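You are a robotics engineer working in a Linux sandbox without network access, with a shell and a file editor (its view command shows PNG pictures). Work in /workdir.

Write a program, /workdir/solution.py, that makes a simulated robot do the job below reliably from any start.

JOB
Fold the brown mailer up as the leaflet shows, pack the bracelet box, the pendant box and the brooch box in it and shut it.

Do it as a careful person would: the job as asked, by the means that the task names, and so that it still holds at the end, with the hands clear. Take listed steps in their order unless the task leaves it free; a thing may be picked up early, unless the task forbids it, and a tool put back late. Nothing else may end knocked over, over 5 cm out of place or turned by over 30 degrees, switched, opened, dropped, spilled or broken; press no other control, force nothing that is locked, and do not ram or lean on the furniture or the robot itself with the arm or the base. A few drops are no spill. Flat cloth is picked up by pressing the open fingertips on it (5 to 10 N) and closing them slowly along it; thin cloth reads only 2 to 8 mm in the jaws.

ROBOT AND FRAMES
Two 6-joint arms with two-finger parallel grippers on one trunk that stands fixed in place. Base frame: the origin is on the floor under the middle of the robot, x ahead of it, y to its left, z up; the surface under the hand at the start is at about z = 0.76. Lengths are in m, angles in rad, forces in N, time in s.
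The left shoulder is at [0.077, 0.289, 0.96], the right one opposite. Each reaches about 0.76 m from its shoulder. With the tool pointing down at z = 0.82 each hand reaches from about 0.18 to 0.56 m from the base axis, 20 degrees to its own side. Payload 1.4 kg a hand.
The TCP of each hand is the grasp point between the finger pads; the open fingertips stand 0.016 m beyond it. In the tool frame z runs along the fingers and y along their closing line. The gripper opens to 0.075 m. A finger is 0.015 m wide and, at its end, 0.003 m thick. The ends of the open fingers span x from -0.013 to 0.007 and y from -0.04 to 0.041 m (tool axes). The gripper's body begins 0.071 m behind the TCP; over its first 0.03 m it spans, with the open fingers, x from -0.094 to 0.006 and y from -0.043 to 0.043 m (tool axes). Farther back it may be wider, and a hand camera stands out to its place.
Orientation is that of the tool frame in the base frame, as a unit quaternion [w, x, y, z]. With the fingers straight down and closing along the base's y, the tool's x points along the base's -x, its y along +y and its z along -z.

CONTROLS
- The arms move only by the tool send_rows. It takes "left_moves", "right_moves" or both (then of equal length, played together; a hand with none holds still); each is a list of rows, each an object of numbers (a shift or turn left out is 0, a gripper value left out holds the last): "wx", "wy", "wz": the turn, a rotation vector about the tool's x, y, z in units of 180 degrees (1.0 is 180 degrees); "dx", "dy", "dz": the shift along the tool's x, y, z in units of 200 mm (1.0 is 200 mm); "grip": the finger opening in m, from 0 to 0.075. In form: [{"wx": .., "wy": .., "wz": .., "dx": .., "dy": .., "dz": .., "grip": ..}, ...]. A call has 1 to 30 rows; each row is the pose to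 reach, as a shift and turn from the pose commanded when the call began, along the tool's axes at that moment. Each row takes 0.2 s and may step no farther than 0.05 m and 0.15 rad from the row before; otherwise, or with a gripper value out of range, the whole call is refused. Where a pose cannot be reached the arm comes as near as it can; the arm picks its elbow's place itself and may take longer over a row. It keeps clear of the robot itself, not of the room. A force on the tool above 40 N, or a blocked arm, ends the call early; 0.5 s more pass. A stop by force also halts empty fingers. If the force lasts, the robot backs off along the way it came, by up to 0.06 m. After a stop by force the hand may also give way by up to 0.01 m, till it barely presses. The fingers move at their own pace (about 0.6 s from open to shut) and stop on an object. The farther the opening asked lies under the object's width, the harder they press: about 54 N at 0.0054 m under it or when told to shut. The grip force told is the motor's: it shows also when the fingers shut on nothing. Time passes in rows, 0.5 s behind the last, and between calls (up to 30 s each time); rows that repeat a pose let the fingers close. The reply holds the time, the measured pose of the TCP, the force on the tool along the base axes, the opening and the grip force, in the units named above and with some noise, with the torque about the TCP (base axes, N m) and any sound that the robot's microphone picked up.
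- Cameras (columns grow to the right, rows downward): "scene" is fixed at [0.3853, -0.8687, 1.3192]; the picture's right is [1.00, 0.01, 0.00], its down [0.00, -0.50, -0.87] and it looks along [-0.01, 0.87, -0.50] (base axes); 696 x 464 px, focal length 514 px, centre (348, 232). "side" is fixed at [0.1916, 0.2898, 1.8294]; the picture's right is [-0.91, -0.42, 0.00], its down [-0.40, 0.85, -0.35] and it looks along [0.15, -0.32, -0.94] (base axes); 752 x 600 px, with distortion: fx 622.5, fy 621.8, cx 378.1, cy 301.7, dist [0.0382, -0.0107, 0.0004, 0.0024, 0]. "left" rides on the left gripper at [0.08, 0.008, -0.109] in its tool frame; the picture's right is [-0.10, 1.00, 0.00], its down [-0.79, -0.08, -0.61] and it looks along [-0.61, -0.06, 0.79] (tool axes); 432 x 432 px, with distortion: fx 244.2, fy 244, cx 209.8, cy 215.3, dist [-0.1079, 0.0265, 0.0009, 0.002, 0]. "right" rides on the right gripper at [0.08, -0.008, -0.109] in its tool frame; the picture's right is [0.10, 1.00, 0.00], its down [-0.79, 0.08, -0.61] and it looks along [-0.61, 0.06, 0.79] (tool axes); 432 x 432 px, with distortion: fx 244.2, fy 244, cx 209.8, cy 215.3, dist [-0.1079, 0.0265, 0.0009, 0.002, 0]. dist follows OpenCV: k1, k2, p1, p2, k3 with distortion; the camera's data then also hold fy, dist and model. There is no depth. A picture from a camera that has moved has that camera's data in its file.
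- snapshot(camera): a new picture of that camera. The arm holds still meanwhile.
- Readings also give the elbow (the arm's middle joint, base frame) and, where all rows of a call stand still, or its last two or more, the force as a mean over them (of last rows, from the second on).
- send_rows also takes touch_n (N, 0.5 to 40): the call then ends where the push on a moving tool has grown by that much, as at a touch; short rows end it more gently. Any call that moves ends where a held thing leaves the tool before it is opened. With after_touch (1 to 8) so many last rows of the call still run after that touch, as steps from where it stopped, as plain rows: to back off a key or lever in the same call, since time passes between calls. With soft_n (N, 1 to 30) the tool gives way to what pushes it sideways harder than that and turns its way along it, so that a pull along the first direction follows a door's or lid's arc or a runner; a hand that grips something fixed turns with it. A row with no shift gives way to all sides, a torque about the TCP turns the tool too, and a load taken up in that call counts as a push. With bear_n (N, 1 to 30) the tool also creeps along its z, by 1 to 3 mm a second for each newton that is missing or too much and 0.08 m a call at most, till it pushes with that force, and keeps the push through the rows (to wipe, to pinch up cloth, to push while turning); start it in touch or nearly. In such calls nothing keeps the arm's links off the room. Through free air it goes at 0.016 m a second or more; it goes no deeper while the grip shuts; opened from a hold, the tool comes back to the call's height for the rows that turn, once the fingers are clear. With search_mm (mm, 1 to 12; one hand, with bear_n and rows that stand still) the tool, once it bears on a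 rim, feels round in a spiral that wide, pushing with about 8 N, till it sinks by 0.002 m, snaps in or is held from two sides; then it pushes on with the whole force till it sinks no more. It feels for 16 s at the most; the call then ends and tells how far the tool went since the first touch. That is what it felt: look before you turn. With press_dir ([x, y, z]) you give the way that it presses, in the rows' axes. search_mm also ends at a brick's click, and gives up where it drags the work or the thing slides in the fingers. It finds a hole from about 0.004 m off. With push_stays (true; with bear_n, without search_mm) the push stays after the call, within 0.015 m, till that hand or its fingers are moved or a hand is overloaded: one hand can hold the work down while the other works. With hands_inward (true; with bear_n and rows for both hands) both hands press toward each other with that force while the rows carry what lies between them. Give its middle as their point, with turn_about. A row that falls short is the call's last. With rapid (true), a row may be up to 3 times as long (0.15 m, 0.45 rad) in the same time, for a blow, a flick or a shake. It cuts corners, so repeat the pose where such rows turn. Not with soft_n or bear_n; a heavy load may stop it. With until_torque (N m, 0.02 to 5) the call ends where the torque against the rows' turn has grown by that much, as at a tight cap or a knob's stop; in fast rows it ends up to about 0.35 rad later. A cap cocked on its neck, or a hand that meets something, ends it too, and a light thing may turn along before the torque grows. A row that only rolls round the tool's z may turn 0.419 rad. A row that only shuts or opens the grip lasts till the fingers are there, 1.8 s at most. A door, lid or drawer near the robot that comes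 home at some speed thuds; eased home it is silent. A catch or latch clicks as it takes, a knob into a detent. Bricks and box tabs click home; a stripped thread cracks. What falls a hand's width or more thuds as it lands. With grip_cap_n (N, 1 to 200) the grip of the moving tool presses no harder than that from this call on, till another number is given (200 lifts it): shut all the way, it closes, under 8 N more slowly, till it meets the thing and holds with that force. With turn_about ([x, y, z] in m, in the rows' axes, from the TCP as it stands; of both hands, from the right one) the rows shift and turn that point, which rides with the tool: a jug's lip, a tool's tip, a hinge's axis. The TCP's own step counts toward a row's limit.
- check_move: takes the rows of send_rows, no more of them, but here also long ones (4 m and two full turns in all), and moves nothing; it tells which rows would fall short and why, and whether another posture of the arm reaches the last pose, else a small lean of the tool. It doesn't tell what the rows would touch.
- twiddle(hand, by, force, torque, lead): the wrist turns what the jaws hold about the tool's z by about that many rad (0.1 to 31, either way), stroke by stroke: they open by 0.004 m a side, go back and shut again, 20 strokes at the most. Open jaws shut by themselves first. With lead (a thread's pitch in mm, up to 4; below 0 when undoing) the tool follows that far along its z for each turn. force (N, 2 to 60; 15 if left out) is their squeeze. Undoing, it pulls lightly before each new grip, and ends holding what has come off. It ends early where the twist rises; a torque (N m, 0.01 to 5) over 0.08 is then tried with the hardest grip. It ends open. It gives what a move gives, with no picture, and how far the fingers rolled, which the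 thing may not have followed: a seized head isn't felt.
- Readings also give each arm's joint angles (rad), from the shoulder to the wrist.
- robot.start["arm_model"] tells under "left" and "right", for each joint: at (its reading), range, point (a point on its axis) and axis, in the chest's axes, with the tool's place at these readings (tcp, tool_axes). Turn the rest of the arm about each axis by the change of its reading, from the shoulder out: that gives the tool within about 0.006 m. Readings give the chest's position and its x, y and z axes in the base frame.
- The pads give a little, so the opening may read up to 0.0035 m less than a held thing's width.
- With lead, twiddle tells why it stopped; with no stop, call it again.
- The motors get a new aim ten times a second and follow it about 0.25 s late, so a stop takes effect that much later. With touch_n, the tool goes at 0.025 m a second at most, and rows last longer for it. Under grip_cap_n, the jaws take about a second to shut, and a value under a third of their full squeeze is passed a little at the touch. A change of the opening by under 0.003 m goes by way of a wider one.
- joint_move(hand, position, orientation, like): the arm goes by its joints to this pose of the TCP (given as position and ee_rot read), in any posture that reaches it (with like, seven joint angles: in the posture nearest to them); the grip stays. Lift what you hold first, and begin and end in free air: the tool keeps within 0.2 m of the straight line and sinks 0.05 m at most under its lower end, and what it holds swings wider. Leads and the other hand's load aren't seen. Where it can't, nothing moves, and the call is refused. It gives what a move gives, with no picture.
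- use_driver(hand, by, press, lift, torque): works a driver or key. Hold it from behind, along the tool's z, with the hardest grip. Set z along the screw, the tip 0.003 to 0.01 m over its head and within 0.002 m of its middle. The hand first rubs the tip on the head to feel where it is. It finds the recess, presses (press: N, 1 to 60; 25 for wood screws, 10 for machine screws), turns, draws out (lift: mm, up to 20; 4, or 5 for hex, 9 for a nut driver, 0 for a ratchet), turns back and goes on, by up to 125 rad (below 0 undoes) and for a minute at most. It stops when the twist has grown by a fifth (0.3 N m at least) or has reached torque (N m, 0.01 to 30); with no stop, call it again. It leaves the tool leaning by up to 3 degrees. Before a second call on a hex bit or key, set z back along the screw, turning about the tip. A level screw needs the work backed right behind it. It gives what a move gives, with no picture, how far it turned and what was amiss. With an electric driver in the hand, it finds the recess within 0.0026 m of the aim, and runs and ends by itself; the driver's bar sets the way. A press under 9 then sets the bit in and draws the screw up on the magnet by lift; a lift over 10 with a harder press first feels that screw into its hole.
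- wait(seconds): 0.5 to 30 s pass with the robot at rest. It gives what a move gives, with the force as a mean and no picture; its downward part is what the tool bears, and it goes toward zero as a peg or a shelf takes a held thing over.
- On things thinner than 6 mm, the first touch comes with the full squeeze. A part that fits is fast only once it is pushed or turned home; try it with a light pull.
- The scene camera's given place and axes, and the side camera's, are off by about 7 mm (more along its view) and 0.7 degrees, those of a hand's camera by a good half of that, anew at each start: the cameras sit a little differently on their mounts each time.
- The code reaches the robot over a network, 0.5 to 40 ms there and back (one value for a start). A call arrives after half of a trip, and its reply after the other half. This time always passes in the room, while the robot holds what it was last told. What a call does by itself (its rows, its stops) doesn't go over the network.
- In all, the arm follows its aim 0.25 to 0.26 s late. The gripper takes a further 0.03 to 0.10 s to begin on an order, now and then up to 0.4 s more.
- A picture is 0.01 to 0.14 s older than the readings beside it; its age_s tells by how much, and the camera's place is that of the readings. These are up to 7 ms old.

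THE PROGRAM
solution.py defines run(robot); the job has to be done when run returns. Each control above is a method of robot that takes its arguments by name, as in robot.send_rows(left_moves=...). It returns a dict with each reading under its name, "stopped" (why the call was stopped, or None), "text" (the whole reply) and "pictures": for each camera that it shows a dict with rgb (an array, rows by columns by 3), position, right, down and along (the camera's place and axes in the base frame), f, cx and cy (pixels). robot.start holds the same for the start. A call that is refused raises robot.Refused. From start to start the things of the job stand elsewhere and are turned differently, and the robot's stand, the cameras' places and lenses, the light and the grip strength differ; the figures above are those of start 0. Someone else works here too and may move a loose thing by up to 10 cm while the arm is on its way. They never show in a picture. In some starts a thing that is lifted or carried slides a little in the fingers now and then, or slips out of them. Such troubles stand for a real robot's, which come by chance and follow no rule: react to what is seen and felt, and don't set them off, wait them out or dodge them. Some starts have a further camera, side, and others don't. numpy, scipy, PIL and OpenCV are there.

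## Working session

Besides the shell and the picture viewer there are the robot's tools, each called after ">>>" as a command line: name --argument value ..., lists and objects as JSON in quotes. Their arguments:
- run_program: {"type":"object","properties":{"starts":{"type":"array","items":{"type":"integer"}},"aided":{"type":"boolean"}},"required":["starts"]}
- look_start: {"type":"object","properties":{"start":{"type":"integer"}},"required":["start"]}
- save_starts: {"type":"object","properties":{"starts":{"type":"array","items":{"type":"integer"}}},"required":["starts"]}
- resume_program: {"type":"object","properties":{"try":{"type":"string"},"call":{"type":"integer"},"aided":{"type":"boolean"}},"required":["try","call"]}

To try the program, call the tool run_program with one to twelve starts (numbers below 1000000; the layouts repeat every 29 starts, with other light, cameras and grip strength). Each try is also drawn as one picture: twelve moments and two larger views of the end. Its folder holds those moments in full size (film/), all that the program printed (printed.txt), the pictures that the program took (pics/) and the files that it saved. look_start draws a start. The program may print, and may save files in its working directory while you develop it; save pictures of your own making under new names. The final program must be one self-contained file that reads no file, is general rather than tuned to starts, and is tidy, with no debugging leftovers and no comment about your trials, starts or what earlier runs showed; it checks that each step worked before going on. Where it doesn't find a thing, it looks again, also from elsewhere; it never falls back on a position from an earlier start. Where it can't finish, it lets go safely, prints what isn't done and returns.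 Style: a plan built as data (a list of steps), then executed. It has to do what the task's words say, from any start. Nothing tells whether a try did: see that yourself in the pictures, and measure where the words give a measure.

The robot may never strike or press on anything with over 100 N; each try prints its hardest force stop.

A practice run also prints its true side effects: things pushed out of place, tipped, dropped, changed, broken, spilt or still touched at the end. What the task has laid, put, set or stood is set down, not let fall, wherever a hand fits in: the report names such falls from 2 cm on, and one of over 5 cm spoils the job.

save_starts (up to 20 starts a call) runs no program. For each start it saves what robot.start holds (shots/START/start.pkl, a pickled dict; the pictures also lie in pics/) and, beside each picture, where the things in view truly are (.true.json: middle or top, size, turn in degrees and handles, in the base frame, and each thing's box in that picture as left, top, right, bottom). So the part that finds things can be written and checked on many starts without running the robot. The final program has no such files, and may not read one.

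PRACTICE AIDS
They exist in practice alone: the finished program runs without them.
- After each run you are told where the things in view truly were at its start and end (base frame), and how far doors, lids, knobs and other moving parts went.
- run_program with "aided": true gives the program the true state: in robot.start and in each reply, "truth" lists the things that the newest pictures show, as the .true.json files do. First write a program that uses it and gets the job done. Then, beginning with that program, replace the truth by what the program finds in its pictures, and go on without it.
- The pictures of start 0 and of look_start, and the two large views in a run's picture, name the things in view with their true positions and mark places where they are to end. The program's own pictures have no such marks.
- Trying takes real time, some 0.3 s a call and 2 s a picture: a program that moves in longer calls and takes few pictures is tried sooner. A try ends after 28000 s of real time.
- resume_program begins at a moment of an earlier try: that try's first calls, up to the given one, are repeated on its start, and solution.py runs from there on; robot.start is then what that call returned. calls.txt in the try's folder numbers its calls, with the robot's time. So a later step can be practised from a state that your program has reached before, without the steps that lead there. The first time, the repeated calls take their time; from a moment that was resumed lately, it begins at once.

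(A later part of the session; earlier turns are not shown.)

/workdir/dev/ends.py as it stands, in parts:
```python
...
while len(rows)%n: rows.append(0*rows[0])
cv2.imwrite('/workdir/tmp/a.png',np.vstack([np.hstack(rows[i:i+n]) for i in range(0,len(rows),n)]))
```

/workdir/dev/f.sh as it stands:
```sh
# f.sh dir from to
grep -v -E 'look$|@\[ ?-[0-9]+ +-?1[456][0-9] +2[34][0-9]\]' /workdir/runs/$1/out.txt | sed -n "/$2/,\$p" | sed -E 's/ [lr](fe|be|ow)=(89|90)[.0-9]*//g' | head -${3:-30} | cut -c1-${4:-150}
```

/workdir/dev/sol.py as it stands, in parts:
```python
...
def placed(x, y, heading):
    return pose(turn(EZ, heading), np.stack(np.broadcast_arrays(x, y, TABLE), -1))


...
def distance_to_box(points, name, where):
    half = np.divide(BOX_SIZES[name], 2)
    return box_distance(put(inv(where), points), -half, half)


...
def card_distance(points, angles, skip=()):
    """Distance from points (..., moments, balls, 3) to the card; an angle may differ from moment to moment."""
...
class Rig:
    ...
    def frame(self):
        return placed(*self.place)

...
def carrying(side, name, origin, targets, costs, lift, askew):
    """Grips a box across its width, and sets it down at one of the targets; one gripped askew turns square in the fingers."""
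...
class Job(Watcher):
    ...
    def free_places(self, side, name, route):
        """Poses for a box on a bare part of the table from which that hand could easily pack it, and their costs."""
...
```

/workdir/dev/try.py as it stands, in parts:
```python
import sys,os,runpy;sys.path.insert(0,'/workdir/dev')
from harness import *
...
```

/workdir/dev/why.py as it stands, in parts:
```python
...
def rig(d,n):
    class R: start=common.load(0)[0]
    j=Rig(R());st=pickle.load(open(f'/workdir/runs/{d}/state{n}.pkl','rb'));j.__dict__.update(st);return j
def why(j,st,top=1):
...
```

```bash
cd /workdir; cat src/g_job.py | head -520
```

```text
# ---------------------------------------------------------------- the job

@dataclass
class Station:
    """Where the mailer has to lie for the hands to reach a piece of work."""
    place: tuple  # x, y and heading
    slack: float
    ground: list  # points of the mailer that need the table under them


FOR_BACK = Station((372, 124, 22), 18, [(216, 165, 0), (-50, 0, 0)])
FOR_FRONT = Station((424, 140, -3), 17, [(-144, 35, 0), (0, -145, 0)])
FOR_SIDES = Station((424, 140, -3), 30, [(-6, 261, 0), (-45, -75, 0)])
FOR_RIGHT_EDGE = Station((424, 140, -3), 70, [(-6, -261, 0)])
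FOR_LID = Station((414, 120, 0), 12, [(-30, -45, 0)])
HANDY = {"right": np.array([450, -230]), "left": np.array([380, 430])}
PAD_REACH = 635  # farther out a hand leans so much that its pads do not touch what it presses on
EAR_LEAST = 74


class Job(Watcher):
    def __init__(self, robot):
        super().__init__(robot)
        self.set_aside = set()

    def note(self, *a): pass

    def follow_in_stages(self, stroke, cuts, **options):
        """Halts before each of these moments, so that the fingers and the arm catch up."""
        for first, last in zip(cuts, cuts[1:]):
            self.follow(stroke, slice(first, last), **options)
            self.note(f"m{last}", stroke.side, stroke.poses[first:last][-1])

    def hands_in_reach(self, place):
        """The hands that could press their pads on a blank lying there."""
        return [side for side, arm in self.arms.items()
                if norm((put(placed(*place), 75 * SIGN[side] * EY) - arm.base)[:2]) < PAD_REACH - 30]

    def survey_again(self, _):
        self.park("right")
        self.survey()

    def drag(self, goal):
        """Two hands can turn the blank as they draw it along, one cannot."""
        sides = self.hands_in_reach(self.place) or SIGN
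        way = (goal - self.place) * (1, 1, len(sides) == 2)
        way /= max(1, norm(way[:2]) / 150, abs(way[2]) / 35)
        shifts = inv(self.frame) @ placed(*(self.place + np.outer(np.linspace(0, 1.15, 6), way)).T)
        holds = self.choose(*(dragging(side, shifts, self.angles) for side in sides))
        lengths = [norm(np.ptp(put(hold.poses, TIP), axis=0)) for hold in holds]
        for hold, force in zip(holds, 4 + 9 * np.divide(lengths, max(lengths))):
            self.press(hold, force)
            hold.forces = hold.forces[0] + .42 * force * unit(np.gradient(put(hold.poses, TIP), axis=0))
        self.glide({hold.side: (hold.poses, None, hold.forces) for hold in holds}, rest=2)
        self.let_go(*holds)
        self.place = self.place + way
        self.note("dragged")

    def pry(self, hold, stroke):
        """Lifts an edge a little and lets it sink gently, so that it stays proud of the table for the finger to get under."""
        side, inward = stroke.side, unit(stroke.forces[3])
        self.press(hold, HOLD, -3 * inward)
        self.begin(stroke)
        height = self.feel_down(side, stroke.poses[1], 12)
        stroke = replace(stroke, poses=pose(p=height * EZ + (2 + 6 * self.whim) * inward) @ stroke.poses)

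        def along_edge(speed, *rows):
            out, up, push, bear = np.transpose(rows)
            self.move(side, pose(p=np.outer(up, EZ) - np.outer(out, inward)) @ stroke.poses[2],
                      forces=np.outer(push, inward) - np.outer(bear, EZ), speed=speed)

        along_edge(20, (5, 0, 0, 1.5), (0, 0, 2.5, 2), (0, 0, 4.5, 2))
        along_edge(8, (0, 1, 2.5, 0), (0, 4, 2, 0), (0, 8, 0, 0), (3, 8, 0, 0))
        self.note(f"nick {height:.1f}")
        along_edge(20, (5, 3, 0, 0), (5, 0, 0, 1.5), (0, 0, 2.5, 2), (0, 0, 7, 2))
        more = np.zeros(2)
        for _ in range(2):
            lack = (5, 3) - np.array([inward, -EZ]) @ self.read_force(side)
            self.note(f"lack {lack}")
            if lack.max() < 1:
                break
            more += np.clip(lack, 0, 3)
            along_edge(20, (0, 0, *more + (7, 2)))
        stroke.forces[3:6] += more[0] * inward
        self.follow(stroke, slice(3, 9), speed=25)
        self.note("pry", side, stroke.poses[8])
        return stroke.after(8)

    def expect_card_in(self, side):
        if self.read_gap(side) < 1:
            raise Failed(f"the {side} hand has no card between its fingers")

    def sweep(self, stroke, dwell=5):
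        self.begin(stroke)
        self.follow(stroke, slice(1, None))
        self.wait(dwell)
        self.note("top", stroke.side, stroke.poses[-1])
        self.move(stroke.side, stroke.poses[:6:-1])

    def crease_wing(self, side):
        name, pry = f"{side} lid wing", wing_creasing(side)
        spots = [(x, y * SIGN[side]) for x in (170, 150, 115, 90, 50) for y in (0, -40)]
        hold, pry = self.choose(holding(OTHER[side], spots, on=("lid", "back wall", "floor")), pry)
        caught = self.pry(hold, pry)
        self.follow(caught, slice(1, None), speed=40, rest=10)
        self.note("creased", side, caught.poses[-1])
        self.move(side, pose(p=np.outer((0, 20, 20), PANELS[name].out) + np.outer((0, 0, 25), EZ)) @ caught.poses[0])
        self.angles[name] = 28
        self.let_go(hold)
        self.note("off")

    def back_wall(self, side):
        name, lift = f"{side} lid wing", back_raising(side, self.angles)
        spots = [(x, y * SIGN[side]) for y in (0, -40) for x in (-28, -38, -48)]
        hold, lift = self.choose(holding(OTHER[side], spots, lift.angles), lift)
        self.begin(lift)
        self.press(hold, 12)
        self.follow(lift, slice(1, 3), speed=50)
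        self.grip(side, 0, 25)
        self.note("grip", side, lift.poses[2])
        self.expect_card_in(side)
        self.follow(lift, slice(3, 7), speed=50)
        self.note("m6", side, lift.poses[6])
        lift.forces[7:] += np.clip(lift.forces[6] - self.read_force(side), -6, 6)
        self.follow(lift, slice(7, 10), speed=50)
        self.grip(side, 0)
        self.note("m9", side, lift.poses[9])
        self.expect_card_in(side)
        self.bear(lift, 10, (-1, 0, -19))
        self.wait(5)
        self.note("top", side, lift.poses[10])
        self.follow(lift, slice(11, 14), speed=50, rest=8)
        self.note("back", side, lift.poses[13])
        self.follow(lift, slice(14, None))
        self.note("off")
        self.let_go(hold)
        self.angles.update({"back wall": 87, "lid": -15, name: 0, "left back ear": -40, "right back ear": -40})

    def front_wall(self, side):
        pry = front_raising(side)
        spots = [(x, y * SIGN[side]) for y in (0, -20, -50) for x in (24, 30)]
        hold, pry = self.choose(holding(OTHER[side], spots, pry.angles), pry)
        caught = self.pry(hold, pry)
        self.follow(caught, slice(1, -1), speed=40, rest=1)
        if self.read_force(side)[2] > -3:
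            raise Failed("the front wall slipped off the finger")
        self.bear(caught, -1, (3, 0, -20))
        self.wait(5)
        self.note("top", side, caught.poses[-1])
        self.move(side, [*caught.poses[:3:-1], pose(p=30 * EZ) @ caught.poses[4]])
        self.note("off")
        self.let_go(hold)
        self.angles.update({"front wall": 92, "left front ear": -30, "right front ear": -30})

    def ears(self, side):
        s = SIGN[side]
        sweeps = [ear_folding(side, end, self.angles) for end in ("back", "front")
                  if self.angles[f"{side} {end} ear"] < EAR_LEAST]
        hold, *sweeps = self.choose(holding(OTHER[side], [(x, -145 * s) for x in (0, -20)], on=(f"{OTHER[side]} outer wall",)), *sweeps)
        self.press(hold, 14)
        for sweep in sweeps:
            self.sweep(sweep, 4)
            self.move(side, sweep.poses[7] @ pose(p=-60 * EZ))
            self.note("off")
            self.angles.update(dict.fromkeys(sweep.angles, 88))
        self.let_go(hold)

    def raise_side(self, side):
        pry = side_raising(side)
        hold, pry = self.choose(floor_holding(OTHER[side], pry.angles), pry)
        caught = self.pry(hold, pry)
        self.follow(caught, slice(1, None), speed=50)
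        self.wait(4)
        self.note("top", side, caught.poses[-1])
        self.move(side, caught.poses[:0:-1])
        self.angles.update(side_swings(side, 38, 39, 39))
        self.let_go(hold)

    def roll_side(self, side):
        roll = side_rolling(side, self.angles)
        hold, roll = self.choose(floor_holding(OTHER[side], roll.angles), roll)
        self.press(hold, 15)
        self.begin(roll)
        self.latching, self.clicks[side] = side, 0
        self.follow_in_stages(roll, (1, 5, 9, 11), speed=40, rest=3)
        self.move(hold.side, hold.poses[0], forces=hold.forces[0] / 2)
        self.follow(roll, slice(11, None), speed=40, rest=3)
        self.note("rolled", hold.side)
        self.grip(side, 0)
        self.note("grip", side)
        self.angles.update({**side_swings(side, 90, 180), f"{side} front ear": 90, f"{side} back ear": 90})
        self.sink_tabs(side, roll.poses[-1])
        self.let_go(hold)

    def latch_side(self, side):
        roll = side_rolling(side, self.angles)
        astride, = self.choose(Stroke(side, roll.poses[:, -1:], roll.cost, 28, touches=roll.touches))
        self.travel(side, pose(p=85 * EZ) @ astride.poses[0], 28)
        self.latching = side
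        self.sink_tabs(side, astride.poses[0])

    def sink_tabs(self, side, astride):
        """Strokes a side wall downwards in a light pinch, which sinks its tabs into their slots, and presses it home."""
        for _ in range(2):
            self.grip(side, 24)
            self.move(side, pose(p=16 * EZ) @ astride)
            self.grip(side, 0, 5)
            self.move(side, pose(p=3 * EZ) @ astride, forces=-7 * EZ, speed=12, rest=1)
            self.note("slid", side)
            self.move(side, pose(p=6 * EZ) @ astride)
            if self.clicks[side] >= 2:
                break
        self.grip(side, 28)
        self.move(side, pose(p=[(0, -2 * SIGN[side], up) for up in (80, 80, 66)]) @ astride, (28, 0, 0))
        self.move(side, pose(p=(0, -2 * SIGN[side], 65)) @ astride, forces=-18 * EZ, speed=20, rest=4)
        self.note("seat", side)
        self.move(side, pose(p=[(0, -2 * SIGN[side], up) for up in (66, 90)]) @ astride)

    def clamp(self, hold):
        self.begin(hold)
        self.move(hold.side, hold.poses[1], rest=1)
        self.grip(hold.side, 0)
        self.note("grip", hold.side, hold.poses[1])
        self.expect_card_in(hold.side)

    def unclamp(self, hold):
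        self.grip(hold.side, 34)
        self.move(hold.side, hold.poses[-1] @ pose(p=-60 * EZ))

    def slide_tray(self, side, goal):
        shifts = inv(self.frame) @ placed(*np.linspace(self.place, goal, 5).T)
        hold, = self.choose(wall_holding(side, shifts))
        self.clamp(hold)
        self.follow(hold, slice(1, None), speed=40, rest=2)
        self.note("slid", side, hold.poses[-1])
        self.unclamp(hold)
        self.place = goal

    def lean_lid(self, side):
        """Bends the lid back by its flap, out of the way of the hand that packs."""
        lid = np.r_[np.linspace(self.angles["lid"], -46, 5)[1:], -32, -20]
        flap = np.interp(lid, (-46, -20), (30, 10))
        hold, bend = self.choose(wall_holding(OTHER[side]), flap_twisting(side, self.angles, lid, flap))
        self.clamp(hold)
        self.clamp(bend)
        self.follow(bend, slice(2, 6), speed=40, rest=10)
        self.follow(bend, slice(6, None), speed=40)
        self.angles.update({"lid": lid[-1], "tuck flap": flap[-1]})
        self.unclamp(bend)
        self.unclamp(hold)

    def tuck_flap(self, side):
        """Twists the flap far over, then bends the lid forward by it, so that the lid springs back upright."""
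        upright = 90 - self.angles["back wall"]
        lid = np.r_[np.linspace(self.angles["lid"], upright - 36, 7)[1:], upright + np.array([-25, -10, 10, 29, 15, 0])]
        flap = np.r_[np.linspace(self.angles["tuck flap"], 124, 7)[1:], 95, 76, 80, 82, 77, 70]
        hold, twist = self.choose(wall_holding(OTHER[side], swings={"lid": 0, "tuck flap": 76}),
                                  flap_twisting(side, self.angles, lid, flap))
        self.clamp(hold)
        self.clamp(twist)
        self.follow(twist, slice(2, 8), speed=40, rest=15)
        self.note("top", side, twist.poses[7])
        self.follow(twist, slice(8, 10), speed=40)
        self.angles.update({"lid": lid[7], "tuck flap": flap[7]})
        self.unclamp(hold)
        self.stand_by(hold.side)
        self.follow(twist, slice(10, 12), speed=40, rest=10)
        self.note("forward", side, twist.poses[11])
        self.follow(twist, slice(12, None), speed=40)
        self.unclamp(twist)
        self.angles.update({"lid": lid[-1], "tuck flap": flap[-1]})

    def lid_wing(self, side):
        """One hand bears down on the upright lid through its flap while the other rolls a wing over."""
        lid = 90 - self.angles["back wall"]
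        upright = {"lid": lid, "tuck flap": self.angles["tuck flap"] + .5 * (lid - self.angles["lid"])}
        hold, roll = self.choose(flap_twisting(OTHER[side], self.angles, *upright.values()),
                                 wing_rolling(side, {**self.angles, **upright}))
        self.clamp(hold)
        self.move(hold.side, hold.poses[2], forces=-6 * EZ, speed=30, rest=2)
        self.angles.update(upright)
        self.note("held", hold.side, hold.poses[2])
        self.begin(roll)
        self.follow_in_stages(roll, (1, 8, None), speed=40)
        self.wait(4)
        self.note("dwelt", side)
        self.follow(roll, slice(None, 7, -1), speed=40)
        self.move(side, pose(p=np.outer((25, 60), SIGN[side] * EY)) @ roll.poses[8])
        self.move(hold.side, hold.poses[2])
        self.note("off")
        self.unclamp(hold)
        self.angles[f"{side} lid wing"] = 98

    def lead_flap_in(self, tuck, press):
        self.clamp(tuck)
        self.follow(tuck, slice(2, 7), speed=30)
        self.note("m7", tuck.side, tuck.poses[6])
        self.angles.update({name: swing[6] for name, swing in tuck.angles.items()})
        self.begin(press)
        self.follow(press, 1, speed=20, rest=3)
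        self.note("on", press.side, press.poses[1])
        self.glide({tuck.side: (tuck.poses[7:], None, tuck.forces[7:]), press.side: (press.poses[2:6], None, press.forces[2:6])},
                   speed=20, rest=2)
        self.note("held", press.side, press.poses[5])
        self.follow(press, slice(6, 9), speed=30, rest=2)
        self.note("hopped", press.side, press.poses[8])
        if self.read_force(press.side)[2] < -14:
            self.follow(press, 7)
            self.stand_by(press.side)
            self.follow(tuck, slice(9, 3, -1), speed=30)
            raise Failed("the lid has caught on a wall")
        self.grip(tuck.side, 9)
        self.move(tuck.side, tuck.poses[-1] @ pose(p=-55 * EZ), speed=30)

    def shut(self, side):
        """One hand leads the flap in behind the front wall; the other bears on the lid and presses it home."""
        press, = self.choose(lid_pressing(OTHER[side], self.angles))
        if self.angles["back wall"] + self.angles["lid"] < 158 or self.angles["tuck flap"] < 82:
            self.lead_flap_in(*self.choose(flap_tucking(side, self.angles)), press)
        else:
            self.begin(press.after(7))
        self.follow(press, slice(9, None), speed=25, rest=12, touch_n=22)
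        self.note("pressed", press.side, press.poses[-1])
        self.move(press.side, pose(p=45 * EZ) @ press.poses[-1], speed=30)
        self.angles.update({"back wall": 90, "lid": 90, "tuck flap": 90})

    # ------------------------------------------------------------ the boxes

    def lower(self, side, goal, slack):
        """Takes a hand down to a pose, or until it touches something not more than `slack` above it."""
        try:
            self.move(side, goal, speed=25, touch_n=12)
        except Failed:
            if self.hand(side)[2, 3] - goal[2, 3] > slack:
                raise

    def plan_carry(self, name, targets, costs, lift, limit, skews=(0,)):
        origin = inv(self.frame) @ self.boxes[name]
        for askew, side in product(skews, ("right", "left")):
            with suppress(Failed):
                return self.choose(carrying(side, name, origin, targets, costs, lift, askew), limit=limit)[0]
        return None

    def carry(self, name, stroke):
        """Takes a last look at a box from just above it, picks it up and sets it down."""
        side, planned = stroke.side, self.boxes[name]
        if side == "left":
            self.park("right")
        self.travel(side, stroke.poses[0], WIDE, rest=2)
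        if not (self.at_tray(name) or self.spot(name, [self.view(side)], 150)):
            self.search_box(name)
        moved = inv(planned) @ self.boxes[name]
        self.note(f"moved {moved[:2, 3]} {compass(moved[:, 0]):.0f}")
        if norm(moved[:2, 3]) > 15 or abs(compass(moved[:, 0])) > 10 or norm((self.hand(side) - stroke.poses[0])[:, 3]) > 20:
            raise Failed(f"the {name} is no longer where it was")
        stroke.poses[:3] = inv(self.frame) @ self.boxes[name] @ inv(planned) @ self.frame @ stroke.poses[:3]
        self.move(side, pose(p=24 * EZ) @ stroke.poses[1], stroke.gaps[1])
        self.lower(side, stroke.poses[1], 7)
        self.grip(side, 0, 30)
        self.note("grip", side, stroke.poses[1])
        if not self.holds_box(side, name):
            raise Failed(f"the fingers have missed the {name}")
        self.carried[side] = name, inv(self.frame @ stroke.poses[1]) @ self.boxes.pop(name)
        try:
            self.move(side, stroke.poses[2])
            self.set_down(side, stroke.poses[3], stroke.poses[5])
        except Failed:
            if side in self.carried and self.holds_box(side, name):
                self.move(side, pose(p=30 * EZ) @ self.hand(side))
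                self.set_down(side, stroke.poses[2], stroke.poses[1])
            raise
        finally:
            self.carried.clear()

    def holds_box(self, side, name):
        return -7 < self.read_gap(side) - BOX_SIZES[name][1] < 4

    def set_down(self, side, above, goal):
        name, held = self.carried[side]
        self.travel(side, above, 0)
        self.move(side, pose(p=28 * EZ) @ goal)
        if not self.holds_box(side, name):
            raise Failed(f"the {name} has slipped out of the fingers")
        self.lower(side, goal, 26)
        self.note("grip down", side, goal)
        self.carried.clear()
        self.boxes[name] = self.frame @ goal @ held
        self.grip(side, BOX_SIZES[name][1] + 6)
        self.move(side, above)

    def elbow_room(self, name, places, route):
        """How far a box at each of these places is from the other boxes and from the mailer on its route."""
        rim = put(lying(name, *places.T)[:, None], box_points(name)) * (1, 1, 0) + (TABLE + 1) * EZ
        angles = self.angles if self.erected() else {}
        rooms = [card_distance(put(inv(placed(*place)), rim), angles) for place in route]
        if not self.erected():
            rooms.append(norm(put(inv(placed(*route[-1])), rim) - (-6, -282, 0)) - 38)
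        others = [distance_to_box(rim, *other) for other in self.boxes.items() if other[0] != name]
        return np.min(rooms, (0, 2)), np.min(others + [np.full(rim.shape[:2], 99)], (0, 2))

    def free_places(self, side, name, route):
        """Poses for a box on a bare part of the table from which that hand could easily pack it, and their costs."""
        places = choices(range(-230, 251, 20), range(-210, 231, 20), range(5, 180, 15)).T + (*HANDY[side], 0)
        places = places[self.table_room(places) > 30]
        card, others = self.elbow_room(name, places, route)
        poses, yaw = lying(name, *places.T), places[:, 2]
        rim = put(poses[:, None], box_points(name))[..., :2]
        clutter = np.minimum(KDTree(TABLE_GRID[~self.bare, :2]).query(rim)[0], rim[..., 1] - TABLE_GRID[0, 1]).min(1)
        costs = (tight(card, 25, 45) + tight(others, 22, 40) + tight(clutter, 16, 25)
                 + (norm(places[:, :2] - HANDY[side]) / 250) ** 2 + .6 * np.sin(np.radians(yaw + 50 * SIGN[side])) ** 2)
        ranked = np.argsort(costs)[:np.sum(costs < 4)]
        best = [index for each in np.unique(yaw) for index in ranked[yaw[ranked] == each][:2]]
        return inv(self.frame) @ poses[best], 2 * costs[best]

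    def put_aside(self, name, route):
        middle = self.boxes[name][:2, 3]
        skews = (0, 15, -15) if norm(middle - self.arms["right"].base[:2]) > PAD_REACH else (0,)
        for side in sorted(HANDY, key=lambda side: norm(middle - HANDY[side])):
            targets, costs = self.free_places(side, name, route)
            if len(targets) and (stroke := self.plan_carry(name, targets, costs, 55, 2.5, skews)):
                return self.carry(name, stroke)
        return self.pull("right", name, route)

    def pull(self, side, name, route):
        """Draws a box that cannot be gripped where it lies into the open, with the fingertips on its top."""
        where = self.boxes[name]
        bearing, length = choices(range(0, 360, 20), (50, 80, 110))
        ways = spin(turn(EZ, bearing), np.outer(length, EX))
        places = np.r_[where[:2, 3], compass(where[:, 0])] + ways
        rooms = [np.minimum(*self.elbow_room(name, places - share * ways, route[:1])) for share in (0, .5)]
        way = ways[(tight(rooms[0], 15, 35) + tight(rooms[1], 0, 10) + norm(places[:, :2] - HANDY[side]) / 60).argmin()]
        stroke, = self.choose(pulling(side, name, *put(inv(self.frame), where[:3, 3] + np.outer((0, 1), way))))
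        self.begin(stroke)
        self.follow(stroke, slice(1, 4), speed=40)
        self.note("pulled", stroke.side, stroke.poses[3])
        self.follow(stroke, slice(4, None))
        self.boxes[name] = pose(p=way) @ where
        self.aim_camera(side, put(inv(self.frame), where[:3, 3] + way), 180 - self.place[2], 25, 300)
        if not self.spot(name, [self.view(side)], 150):
            self.search_box(name)

    def in_the_way(self):
        route = self.route()
        return [name for name, where in self.boxes.items()
                if self.elbow_room(name, np.array([[*where[:2, 3], compass(where[:, 0])]]), route)[0] < 12]

    def route(self):
        stations = [FOR_BACK, FOR_FRONT, FOR_SIDES][sum(self.angles[f"{end} wall"] > 60 for end in ("front", "back")):]
        stops = [self.place, *map(self.on_table, stations)]
        if len(self.hands_in_reach(self.place)) == 1:
            stops.insert(1, np.r_[stops[1][:2], self.place[2]])
        return np.concatenate([np.linspace(first, last, 5) for first, last in zip(stops, stops[1:])])

    def clear_way(self, _):
        self.put_aside(min(self.in_the_way(), key=lambda name: self.boxes[name][1, 3]), self.route())

    def pack(self, name):
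        if name not in self.boxes:
            self.search_box(name)
        stroke = self.plan_carry(name, *berths(name, self.packed), 105, 6 if self.at_tray(name) or name in self.set_aside else 3.6)
        if stroke:
            self.carry(name, stroke)
        else:
            self.put_aside(name, [self.place])
            self.set_aside.add(name)

    def jutting(self):
        """For each packed box that lies where the lid's wings or flap come down, the way to push it."""
        ways = {}
        for name, where in self.packed.items():
            for inward, limit in ((EX, 57), (EY, 82.5), (-EY, 82.5)):
                excess = -(box_corners(name, where) @ inward).min() - limit
                if excess > 0:
                    ways[name] = (excess + 6) * inward
        return ways

    def tidy(self, side):
        name, way = max(self.jutting().items(), key=lambda each: norm(each[1]))
        stroke, = self.choose(nudging(side, name, self.packed[name], way), limit=6)
        self.park(OTHER[side])
        self.begin(stroke)
        self.lower(side, stroke.poses[1], 8)
        self.follow(stroke, slice(2, None), speed=30)
        self.packed[name] = pose(p=way) @ self.packed[name]

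    # ------------------------------------------------------------ working through the plan

    def on_table(self, station):
        """The station's place, moved in from the table's edges as far as needed."""
        place = station.place
        for *normal, offset in self.table_edges:
            lack = offset + 18 - (put(placed(*place), station.ground)[:, :2] @ normal).min()
            place = place + max(lack, 0) * np.r_[normal, 0]
        return place

    def go_to(self, station, slack):
        goal = self.on_table(station)
        wings_in_the_way = self.angles["right lid wing"] > 60 and self.angles["back wall"] + self.angles["lid"] > 105
        for _ in range(0 if wings_in_the_way else 4):
            way = goal - self.place
            if max(norm(way[:2]), 4.5 * abs(way[2])) < slack and self.table_room(put(self.frame, station.ground)).min() > 8:
                break
            if self.standing_sides():
                self.slide_tray(self.standing_sides()[0], goal)
            else:
                self.drag(goal)
            self.look()

    def withdraw(self):
        """Lets go of everything and backs the hands away, the one that holds the mailer down last."""
        for side in sorted(SIGN, key=lambda side: -self.arms[side].force[2]):
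            with suppress(Failed):
                here = self.hand(side)
                if self.crowding(side, (self.frame @ here)[None], self.read_gap(side), spare=25)[0][0] > 0:
                    self.move(side, here)
                    self.grip(side, min(self.read_gap(side) + 12, WIDE))
                    self.move(side, pose(p=8 * EZ) @ here @ pose(p=-70 * EZ), speed=40)

    def attempt(self, step, again):
        try:
```

```bash
cd /workdir; sed -n 520,545p src/g_job.py; cat src/e_strokes.py | head -110; cat dev/why.py
```

```text
        try:
            if step.station:
                self.go_to(step.station, 10 if again else step.station.slack)
            self.note(f"## {step.name}")
            if not step.done(self):
                step.action(self, step.subject)
            self.whim = 0
        except Failed as failure:
            self.whim += .3
            print(f"Trouble while trying to {step.name}: {failure}.")
            self.withdraw()
        self.look(step.creases)

    def execute(self, plan):
        """Always works on the first step whose result is not there, so that a step that came undone is repeated."""
        tries = Counter()
        while step := next((step for step in plan if not step.done(self)), None):
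            tries[step.name] += 1
            if tries[step.name] <= step.tries:
                self.attempt(step, tries[step.name] > 1)
            elif step.vital:
                raise Failed(f"could not {step.name}")
            else:
                plan = [other for other in plan if other is not step]
# ---------------------------------------------------------------- movements that fold card

HOLD = 19  # N with which one hand pins the card to the table
SIGHT = np.array([0, -.36, .93])
BERTHS = {"bracelet box": (36, 2), "pendant box": (-22, 33), "brooch box": (-22, -40)}


def compass(vector):
    return np.degrees(np.arctan2(vector[1], vector[0]))


def holding(side, spots, swings=(), on=("floor",)):
    """Shut fingertips standing on the card, clear of all that swings about meanwhile."""
    spot, roll, lean, towards = choices(range(len(spots)), range(-135, 181, 45), (0, 15, 28, 40, 50, 58), range(0, 360, 20))
    wanted = (lean > 0) | (towards == 0)
    spot, roll, lean, towards = spot[wanted].astype(int), roll[wanted], lean[wanted], towards[wanted]
    points = np.c_[np.array(spots)[spot], CARD + 2.5 * np.sin(np.radians(lean))]
    return Stroke(side, tip_at(pointing(roll, lean, towards), points)[:, None], (lean / 70) ** 2 + .1 * spot,
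                  forces=-HOLD * EZ, angles=dict(swings), touches=(*on, "table"), pins=True)


def floor_holding(side, swings):
    return holding(side, [(x, y * SIGN[side]) for y in (30, 55, 75) for x in (0, -20)], swings)


def dragging(side, shifts, angles):
    """Shut fingertips stand on the card and take it along; they trail the wrist, or they would jam like a sprag."""
    flap = side_swings(side, 0, 0)
    if max(angles[name] for name in flap) < 8:
        spots = [(-52, 170), (0, 240), (52, 170), (0, 170), (0, 135), (0, 75)]
    else:
        spots, flap = [(0, 75), (-20, 65)], ()
    stand = holding(side, np.multiply(spots, (1, SIGN[side])), on=(*flap, "floor"))
    poses = shifts @ stand.poses
    tips = put(poses, TIP)
    lead = ((tips - put(poses, WRIST)) * unit(np.gradient(tips, axis=1))).sum(-1).max(1)
    off_pads = tight(-np.abs(poses[:, 0, 2, :2]) / (.6, .35), -1, -.75).sum(1)
    return replace(stand, poses=poses, cost=stand.cost + tight(-lead, -40, 5) + off_pads, forces=-10 * EZ, shifts=shifts)


def facing(name, flip, tilt, slant=0.0, yaw=0.0):
    """Tool axes with the fingers closing across a flat panel's edge and the wrist tilted outwards."""
    panel = PANELS[name]
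    return (turn(EZ, yaw) @ turn(panel.axis, -np.asarray(tilt)) @ turn(panel.out, slant)
            @ turn(EZ, compass(panel.axis) + flip) @ DOWN)


def on_face(name, swings, radii, along, proud=CARD / 2):
    """Points on a panel's outer face while the card swings."""
    return put(panel_frames(swings)[name], PANELS[name].point(radii, along) - np.multiply.outer(proud, EZ))


def riding(name, swings, radii, along, flip, yaw):
    """Poses of a hand whose fingers lie along both faces of a panel while the card swings."""
    return panel_frames(swings)[name] @ tip_at(facing(name, flip, 90, yaw=yaw), PANELS[name].point(radii, along), PAD)


def prying(side, name, along, swings, radii, pushes):
    """The pad of one open finger catches a flat panel's cut edge, lifts it and goes on along its outer face."""
    panel, gap = PANELS[name], 50
    beyond, heights, tilts = np.array([(6, 35, 6), (6, 0, 6), (0, 0, 6), (0, 2, 10), (0, 4, 28)]).T
    edge = panel.point(panel.length + beyond, along) + np.outer(heights - CARD / 2, EZ)
    points = on_face(name, swings, radii, along)
    flip, slant, tilt = choices((0, 180), range(-30, 31, 10), (42, 35, 28, 23))[..., None]
    risen = np.maximum.accumulate(points[:, 2])
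    tilts = np.minimum(np.r_[tilts, np.interp(risen, (10, 18, 40, 65), (34, 42, 42, 28))], tilt)
    on_heel = facing(name, flip, 0, slant)[..., 2, 0] > 0
    axes = facing(name, flip, tilts, slant * np.where(on_heel, np.r_[0 * heights, np.interp(risen, (10, 45), (0, 1))], 1))
    finger = TIP + np.outer(np.sign(axes[:, 0, :, 1] @ panel.out) * gap / 2, EY)
    forces = -np.outer(np.r_[0, 0, [pushes[0]] * 3, pushes], panel.out)
    forces[1:3, 2] = -1.5, -2
    cost = ((42 - tilt) / 28) ** 2 + (slant / 25) ** 2
    return Stroke(side, tip_at(axes, np.r_[edge, points], finger[:, None]), cost[:, 0], gap, forces,
                  {name: np.r_[0 * heights, angles] for name, angles in swings.items()}, (name, "table"))


def front_raising(side):
    """Pries the front wall up and folds it far enough over to spring back upright."""
    wall = np.array([8, 15, 22, 30, 38, 50, 65, 80, 100, 122, 140, 156])
    stroke = prying(side, "front wall", 35 * SIGN[side], {"front wall": wall}, np.interp(wall, (38, 72), (70, 59)),
                    np.interp(wall, (35, 65, 140), (7.5, 4, 2.5)))
    stroke.forces[-2:, 2] = -6, -15
    return stroke


def wing_creasing(side):
    """Pries a lid wing up far enough for its edge to stay well off the table."""
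    name, wing = f"{side} lid wing", np.array([9, 17, 26, 36, 46, 57])
    return prying(side, name, 216, {name: wing}, 61, np.interp(wing, (30, 57), (7, 3)))


def back_raising(side, angles):
    """Grips a creased wing and by it folds the back wall over and the lid back."""
    name = f"{side} lid wing"
    start = angles["back wall"], angles["lid"], angles[name]
    wall, lid, wing, radii, gaps, pushes = np.array([
        (*start, 110, 40, 0), (*start, 76, 30, 0), (*start, 50, 12, 0),
        (12, 7, start[2], 50, 0, 1.2), (35, 3, 20, 50, 0, 1.2), (60, -6, 15, 50, 0, 4), (85, -16, 15, 50, 0, 7),
        (105, -28, 10, 50, 0, 6), (125, -42, 5, 50, 0, 5), (140, -50, 0, 50, 0, 6), (156, -60, 0, 50, 0, 14),
        (135, -40, 0, 50, 0, 3), (115, -24, -4, 50, 0, 0), (90, 6, -9, 50, 0, -3),
        (92, -17, 0, 50, 0, 0), (92, -17, 0, 50, 36, 0), (92, -17, 4, 95, 36, 0)]).T
    passed = np.maximum.accumulate(wall) <= min(start[0], 100)
    wall[passed], lid[passed] = start[:2]
    swings = {"back wall": wall, "lid": lid, name: wing}
    flip, first, last = choices((0, 180), range(-40, 41, 10), range(-60, 1, 10))[..., None]
    yaw = SIGN[side] * (first + (last - first) * np.minimum(np.maximum.accumulate(wall) / 85, 1))
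    forces = spin(panel_frames(swings)["back wall"], EZ) * pushes[:, None]
    return Stroke(side, riding(name, swings, radii, 212, flip, yaw), (np.abs(first - last) / 30 + ((last + 20) / 20) ** 2)[:, 0],
                  gaps, forces, swings, (name, "lid", "table"))

from harness import *
import common
np.set_printoptions(precision=1,suppress=True,linewidth=200)
def rig(d,n):
    class R: start=common.load(0)[0]
    j=Rig(R());st=pickle.load(open(f'/workdir/runs/{d}/state{n}.pkl','rb'));j.__dict__.update(st);return j
def why(j,st,top=1):
    ways,cr,_=j.rate(st)
    for w,c in list(zip(ways,cr))[:top]:
        s=st.way(w);arm=j.arms[s.side];P=j.frame@s.poses;q=arm.motor(P,spin(j.frame,s.forces))
        room=np.minimum(q-JOINT_LOW,JOINT_HIGH-q);m,k=np.unravel_index(room.argmin(),room.shape)
        o=f'cramp {c:.2f} cost {s.cost:.2f} {describe(s.poses[min(1,len(P)-1)])} -> {describe(s.poses[-1])} joint{k} m{m} {room.min():.2f}'
        B=arm.balls(P,s.gaps);L=put(inv(j.frame),B);A={**j.angles,**s.angles}
        for name in PANELS:
            d=card_distance(L,A,[p for p in PANELS if p!=name])-BALL_RADII
            if name in s.touches: d[...,:FINGERS]=99
            m,k=np.unravel_index(d.argmin(),d.shape)
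            if d.min()<6: o+=f' | {short(name)} m{m} b{k} {d.min():.0f}'
        pr(o,'body %.1f'%j.near_body(B).max())
def tr(d,n,dt,sides='left right',t1=0):
    j=rig(d,n);t0=j.reply['clock']
    for a,r in pickle.load(open(f'/workdir/runs/{d}/trace.pkl','rb')):
        if t0+t1<r['clock']<t0+dt:
            j.reply=r
            pr(round(r['clock']-t0,1),*[f"{h[0]} {describe(j.hand(h))} F{j.read_force(h).round()} g{j.read_gap(h):.0f}" for h in sides.split()],r.get('heard') or '',(r['stopped'] or '')[:60],*[f'{k}:{v}' for k,v in r.items() if 'reach' in k])
```

```bash
cd /workdir; cat src/f_look.py; ls runs/090_start334 runs/090_start392
```

```text
# ---------------------------------------------------------------- looking at the work

TABLE_GRID = choices(range(120, 820, 5), range(-440, 720, 5), [TABLE]).T
OVERVIEWS = [("right", 300, -230), ("right", 440, -220), ("right", 580, -170),
             ("left", 300, 480), ("right", 450, 20), ("left", 340, 350), ("left", 560, 350)]


class Watcher(Rig):
    """Keeps track of the mailer and the boxes with the scene camera and the two hand cameras."""

    def __init__(self, robot):
        super().__init__(robot)
        pictures = robot.start["pictures"]
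        self.scene_pose = stated_pose(pictures["scene"])
        for side, arm in self.arms.items():
            arm.camera = inv(self.read_pose(side)) @ stated_pose(pictures[side])
        self.seen_angles = dict(self.angles)
        self.packed = {}
        self.surveyed_at = None
        self.bare = np.zeros(len(TABLE_GRID), bool)
        self.casts = dict.fromkeys(("scene", *SIGN), np.ones(3))
        self.casts = {camera: self.view_of(camera, pictures[camera]).table_cast() for camera in self.casts}

    def view_of(self, camera, picture):
        balls = []
        for side, arm in self.arms.items():
            q = self.read_joints(side)
            upper_arm = put(arm.links(q)[1], choices((20,), (0,), range(-80, 250, 40)).T)
            balls += [np.c_[arm.balls(arm.true(q), self.read_gap(side)), BALL_RADII * 1.1 + 4],
                      np.c_[upper_arm, np.full(len(upper_arm), 45)]]
        if camera == "scene":
            return View(camera, picture, self.scene_pose, np.concatenate(balls), self.casts[camera])
        arm = self.arms[camera]
        joints = arm.ik(stated_pose(picture) @ inv(arm.camera))
        view = View(camera, picture, arm.eye(joints), np.concatenate(balls), self.casts[camera])
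        view.joints = joints
        return view

    def view(self, camera):
        return self.view_of(camera, self.robot.snapshot(camera=camera)["pictures"][camera])

    def park(self, side):
        s = SIGN[side]
        self.travel(side, inv(self.frame) @ pose(turn(EZ, 45 * s) @ DOWN, (235, 480 * s, 1010)), WIDE)

    def aim_camera(self, side, target, bearing, lean, distance):
        stroke, = self.choose(viewing(side, self.arms[side].camera, target, bearing, lean, distance))
        self.travel(side, stroke.poses[0], WIDE, rest=2)

    def stand_by(self, side, aside=0):
        """Takes a hand to where it is out of the way and its camera sees the mailer."""
        self.aim_camera(side, (25, 20 * SIGN[side], 60), (105 + aside) * SIGN[side], 38, 380)

    def survey_poses(self, side, count):
        """Widely differing poses, in a short order, from which that hand's camera sees much of the flat blank."""
        arm, other = self.arms[side], self.arms[OTHER[side]]
        for more, samples in ((0, 1500), (90, 6000)):
            roll, lean, towards, x, y, distance = self.random.uniform(
                (-180, 0, -180, -30 - more, -90 - more, 210), (180, 65, 180, 150, 90 + more, 330 + more), (samples, 6)).T
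            poses = self.frame @ tip_at(pointing(roll, lean, towards), np.c_[x, y, 0 * x],
                                        put(arm.camera, np.outer(distance, (0, -.3, .95))))
            q = arm.motor(poses)
            cramp, balls = self.crowding(side, poses, WIDE)
            good = ((joint_room(q) > .12) & (cramp == 0) & ((balls[..., 2] - BALL_RADII).min(-1) > TABLE + 80)
                    & (self.elbowing(balls, other.balls(other.pose, other.gap)) == 0))
            if good.sum() >= count:
                break
        else:
            raise Failed(f"the {side} camera cannot be brought over the blank")
        poses, q = poses[good], q[good]
        picked = [0]
        while len(picked) < count:
            picked.append(norm(q[:, None] - q[picked]).min(1).argmax())
        here = arm.ik(arm.aim)
        while picked:
            nearest = picked.pop(np.abs(q[picked] - here).max(1).argmin())
            here = q[nearest]
            yield inv(self.frame) @ poses[nearest]

    def find_blank(self):
        for side in SIGN:
            self.park(side)
        scene = self.view("scene")
        rough = search_place([scene], np.array([400, 100, 0.0]), self.angles, 360, 180)
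        self.place = fit_card([scene], rough, self.angles, {}, (20, 20, 5), (.005, 4), (12, 9, 5, 3)).place

    def survey(self):
        """Calibrates both arms and all three cameras on the flat blank."""
        views, before = [], self.place
        for side in SIGN:
            for goal in self.survey_poses(side, 15):
                self.travel(side, goal, WIDE, rest=2)
                views.append(self.view(side))
            self.park(side)
        for reaches in ((30, 24, 18, 12, 9, 5, 3), (9, 5, 3)):
            self.place, misses = calibrate(self.arms.values(), views, self.place, reaches)
        scene = self.view("scene")
        fit = fit_card([scene], self.place, self.angles, {}, [1e-3] * 3, (.02, 15), (14, 9, 5, 3, 3))
        self.note(f"misses {np.sort(misses).round(1)} scene {fit.agreement:.2f}")
        if np.percentile(misses, 80) > 2.5 or fit.agreement < .5:
            raise Failed("the pictures of the blank disagree")
        self.scene_pose = scene.pose
        if self.surveyed_at is None:
            self.table_edges = find_table_edges([scene, *views], self.place)
        else:
            self.table_edges[:, 2] += self.table_edges[:, :2] @ (self.place - before)[:2]
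        self.surveyed_at = self.place

    def look(self, creases=()):
        """Measures the mailer and what lies in it; the creases named are searched over their whole range."""
        for aside in (0, 35, -25):
            for side in SIGN:
                with suppress(Failed):
                    self.stand_by(side, aside)
            views = [self.view(camera) for camera in (*SIGN, "scene")]
            fit = read_mailer(views, self.place, (self.angles, self.seen_angles), creases, self.settled())
            if fit.agreement > .72 and fit.support > 150:
                break
        else:
            raise Failed("the mailer cannot be made out in the pictures")
        self.fit = fit
        self.place, self.angles = fit.place, fit.angles
        for side in self.standing_sides():
            self.angles.update({**side_swings(side, 90, 180), f"{side} front ear": 90, f"{side} back ear": 90})
        if self.angles["back wall"] + self.angles["lid"] > 160:
            self.angles.update({"left lid wing": 96, "right lid wing": 96})
        self.seen_angles = dict(self.angles)
        self.boxes.update({name: self.frame @ where for name, where in self.packed.items()})
        if self.erected() and self.angles["tuck flap"] < 30:
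            self.look_into_tray(views[:2])

    def look_into_tray(self, views):
        for name in BOX_SIZES:
            if name not in self.boxes or self.at_tray(name):
                where, score = find_box_at_tray(views, name, self.place, self.angles, self.random)
                self.note(f"tray {name} {score:.2f}")
                if score > .4:
                    self.boxes[name] = where
        inside = {name: inv(self.frame) @ where for name, where in self.boxes.items()}
        self.packed = {name: where for name, where in inside.items() if (np.abs(box_corners(name, where)) < (76, 108, 67)).all()}

    def lid_is_down(self):
        return self.angles["back wall"] + self.angles["lid"] > 125

    def settled(self):
        """The creases of the tray, once work on the lid has begun and may hide them."""
        return set(self.angles) - family("lid") - {"back wall", "front wall"} if self.seen_angles["tuck flap"] > 30 else set()

    def at_tray(self, name):
        """Whether a box is in the tray or leans on it."""
        x, y, z = (inv(self.frame) @ self.boxes[name])[:3, 3]
        return abs(x) < 70 and abs(y) < 110 or z > 18

    def standing_sides(self):
        """Only a side that is rolled in stays upright."""
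        return [side for side in SIGN if self.angles[f"{side} outer wall"] > 82]

    def erected(self):
        return len(self.standing_sides()) == 2

    def overviews(self):
        """Pictures of the table from above, one part after another, as long as more are asked for."""
        for side, x, y in OVERVIEWS:
            try:
                self.aim_camera(side, put(inv(self.frame), (x, y, TABLE)), 180 - self.place[2], 10, 360)
            except Failed:
                continue
            yield self.view(side)

    def spot(self, name, views, reach=None):
        """Updates a box's pose from the picture that shows it best; tells whether one does."""
        spots = choices(range(170, 820, 8), range(-480, 620, 8)).T
        if reach and name in self.boxes:
            spots = spots[norm(spots - self.boxes[name][:2, 3]) < reach]
        found = [(*find_box(view, name, spots), view.camera) for view in views]
        where, score, _ = max(found, key=lambda each: each[1] - .25 * (each[2] == "scene"))
        if score > .45:
            alike = where @ symmetries(name)
            self.boxes[name] = alike[(alike[:, :3, 0] @ self.boxes.get(name, where)[:3, 0]).argmax()]
        return score > .45

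    def scan_table(self):
        """Finds the three boxes, and the parts of the table on which a box could be put aside."""
        views = [self.view("scene"), *islice(self.overviews(), 4)]
        for name in BOX_SIZES:
            self.spot(name, views[:4])
        seen, cluttered = False, False
        for view in views[1:] or views:
            pixels, inside = view.project(TABLE_GRID)
            inside &= sample(view.open, pixels) > 0
            red, yellow, light = sample(np.dstack(view.hues(1.5)), pixels).T
            grey = inside & (np.hypot(red, yellow) < .12)
            grey &= light > np.median(np.r_[light[grey], 0]) - .6
            seen, cluttered = seen | inside, cluttered | inside & ~grey
        covered = card_distance(put(inv(self.frame), TABLE_GRID), self.angles) < 12
        for name, where in self.boxes.items():
            covered |= distance_to_box(TABLE_GRID, name, where) < 25
        self.bare = (seen & ~cluttered | covered) & (self.table_room(TABLE_GRID) > 5)

    def search_box(self, name):
        """Looks for a box all over the table."""
        if not any(self.spot(name, [view]) for view in chain([self.view("scene")], self.overviews())):
            self.boxes.pop(name, None)
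            raise Failed(f"the {name} is nowhere to be seen")


runs/090_start334:
calls.txt
film
film.png
log.pkl
out.txt
pics
printed.txt
solution.py
state102.pkl
state107.pkl
state112.pkl
state117.pkl
state122.pkl
state127.pkl
state132.pkl
state137.pkl
state152.pkl
state156.pkl
state160.pkl
state164.pkl
state171.pkl
state76.pkl
state92.pkl
state97.pkl
trace.pkl

runs/090_start392:
calls.txt
film
film.png
log.pkl
out.txt
pics
printed.txt
solution.py
state100.pkl
state105.pkl
state110.pkl
state115.pkl
state120.pkl
state125.pkl
state130.pkl
state135.pkl
state140.pkl
state157.pkl
state162.pkl
state167.pkl
state172.pkl
state177.pkl
state76.pkl
state83.pkl
trace.pkl
```

```bash
cd /workdir; sh dev/f.sh 090_start334 '.' 40 200; cd dev; cat > /tmp/q1.py <<'E'
import sys; sys.path.insert(0,'/workdir/dev')
from why import *
import cv2
j=rig('090_start334',92); j.__class__=Job
print(j.table_edges, j.place, {k:v[:2,3] for k,v in j.boxes.items()})
nx=len(range(120,820,5)); ny=len(range(-440,720,5))
im=(j.bare.reshape(nx,ny)*200).astype('uint8'); im=cv2.cvtColor(im,cv2.COLOR_GRAY2BGR)
route=j.route()
occ=np.min([card_distance(put(inv(placed(*p)),TABLE_GRID),{}) for p in route],0).reshape(nx,ny)<12
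im[occ,2]=255;im[occ,0]//=2
for n,w in j.boxes.items():
    m=(distance_to_box(TABLE_GRID,n,w)<3).reshape(nx,ny); im[m]=(0,255,0)
im=cv2.resize(im[::-1,::-1],None,fx=4,fy=4,interpolation=0); cv2.imwrite('/workdir/tmp/a.png',im)
for side in HANDY:
    t,c=j.free_places(side,'pendant box',route); print(side,len(t),c[:5], [(j.frame@x)[:2,3] for x in t[:6]])
    for hs in SIGN:
      if len(t):
        try: why(j,carrying(hs,'pendant box',inv(j.frame)@j.boxes['pendant box'],t,c,55,0))
        except Exception as e: print(hs,e)
E
python3 /tmp/q1.py
```

```text
found [346.8 395.6 73.8]
67 misses [0.2 0.2 0.2 0.3 0.3 0.3 0.3 0.4 0.4 0.4 0.4 0.4 0.4 0.4 0.4 0.5 0.5 0.5 0.6 0.6 0.6 0.6 0.6 0.7 0.7 0.7 0.7 0.8 0.8 1] scene 0.95 off[3.2 3.8 0.2]
place [350.1 386.8 73.6] error [2.9 -4.1 -0.1]
left [0.3 -1 0.5 -0.3 -0.1 -0.8 1.1 -0.2 0.3 1.2 0.1 0.7 0.1 0.1 0 0.1 -0.3 0 0 0.7 -0.1 0.4 -1.1 0]
right [-0.2 -0.7 -0.2 0.1 -0.4 -1 1.1 0.5 -0.7 0.1 -0.6 0.6 0.3 0.4 0 -0.1 0.3 0.3 0 -0.2 -0.2 -0.9 -0.5 0]
  plan 0.00 0.00 r r-0 l10 t106 @[-643  -92  214]
  plan 0.00 0.00 r r-0 l10 t106 @[-594 -223  214]
  plan 0.00 0.25 r r-0 l20 t106 @[-516 -308  204]
  plan 0.00 0.00 l r-0 l10 t106 @[ 40 114 213]
spot brac True [-4 0] 0
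spot pend True [-4 -1] -1
spot broo True [-2 -5] -2
== 76 t128 [350 387 74]
76 ## move the boxes out of the way
  plan 0.00 3.42 r r48 l45 t-132 @[-269 -152    4] -> r20 l45 t-160 @[ 660 -100  764]
spot brac True [-5 -1] 0
78 moved [1 0.8] -0
81 grip r tip[-269 -152 4] F[0 0 0] gap 40.3 lag[-0.2 -0.9 0.3]
85 grip down r tip[-379 -434 4] F[0 1 0] gap 40.3 lag[0.5 0.2 0]
  plan 0.04 2.41 r r30 l58 t-150 @[-163 -132  159]
== 92 t155 [350 386 74]
92 ## move the boxes out of the way
Trouble while trying to move the boxes out of the way: there is no room for the hands.
  plan 0.00 2.49 r r30 l58 t-150 @[-163 -132  159]
== 97 t163 [349 387 74]
97 ## move the boxes out of the way off[0.3 -1.2 0]
Trouble while trying to move the boxes out of the way: there is no room for the hands.
  plan 0.00 2.85 r r45 l58 t-150 @[-158 -138  161]
== 102 t172 [349 387 74]
102 ## move the boxes out of the way off[0.1 -1.7 -0.1]
Trouble while trying to move the boxes out of the way: there is no room for the hands.
  plan 0.01 2.53 r r30 l58 t-150 @[-163 -132  159]
== 107 t180 [350 386 74]
107 ## move the boxes out of the way
Trouble while trying to move the boxes out of the way: there is no room for the hands.
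  plan 0.00 2.55 r r45 l58 t-150 @[-158 -138  161]
== 112 t190 [349 387 74]
112 ## move the boxes out of the way
Trouble while trying to move the boxes out of the way: there is no room for the hands.
  plan 0.00 0.61 l r15 l28 t120 @[-60 111 264]
[[   0.7    0.7  285. ]
 [   0.7   -0.7 -334.3]] [349.6 386.1  73.6] {'pendant box': array([634. , 146.3]), 'brooch box': array([612.8, 493.3]), 'bracelet box': array([ 660., -100.])}
right 0 [] []
left 1 [6.6] [array([170., 580.])]
cramp 66.40 cost 6.64 r24 l10 t-156 @[-150 -341 4] -> r-39 l10 t141 @[135 227 4] joint2 m1 -0.84 body 0.0
cramp 67.06 cost 7.21 r24 l20 t24 @[-150 -341 4] -> r-39 l20 t-39 @[135 227 4] joint2 m1 -0.83 body 1.3
```

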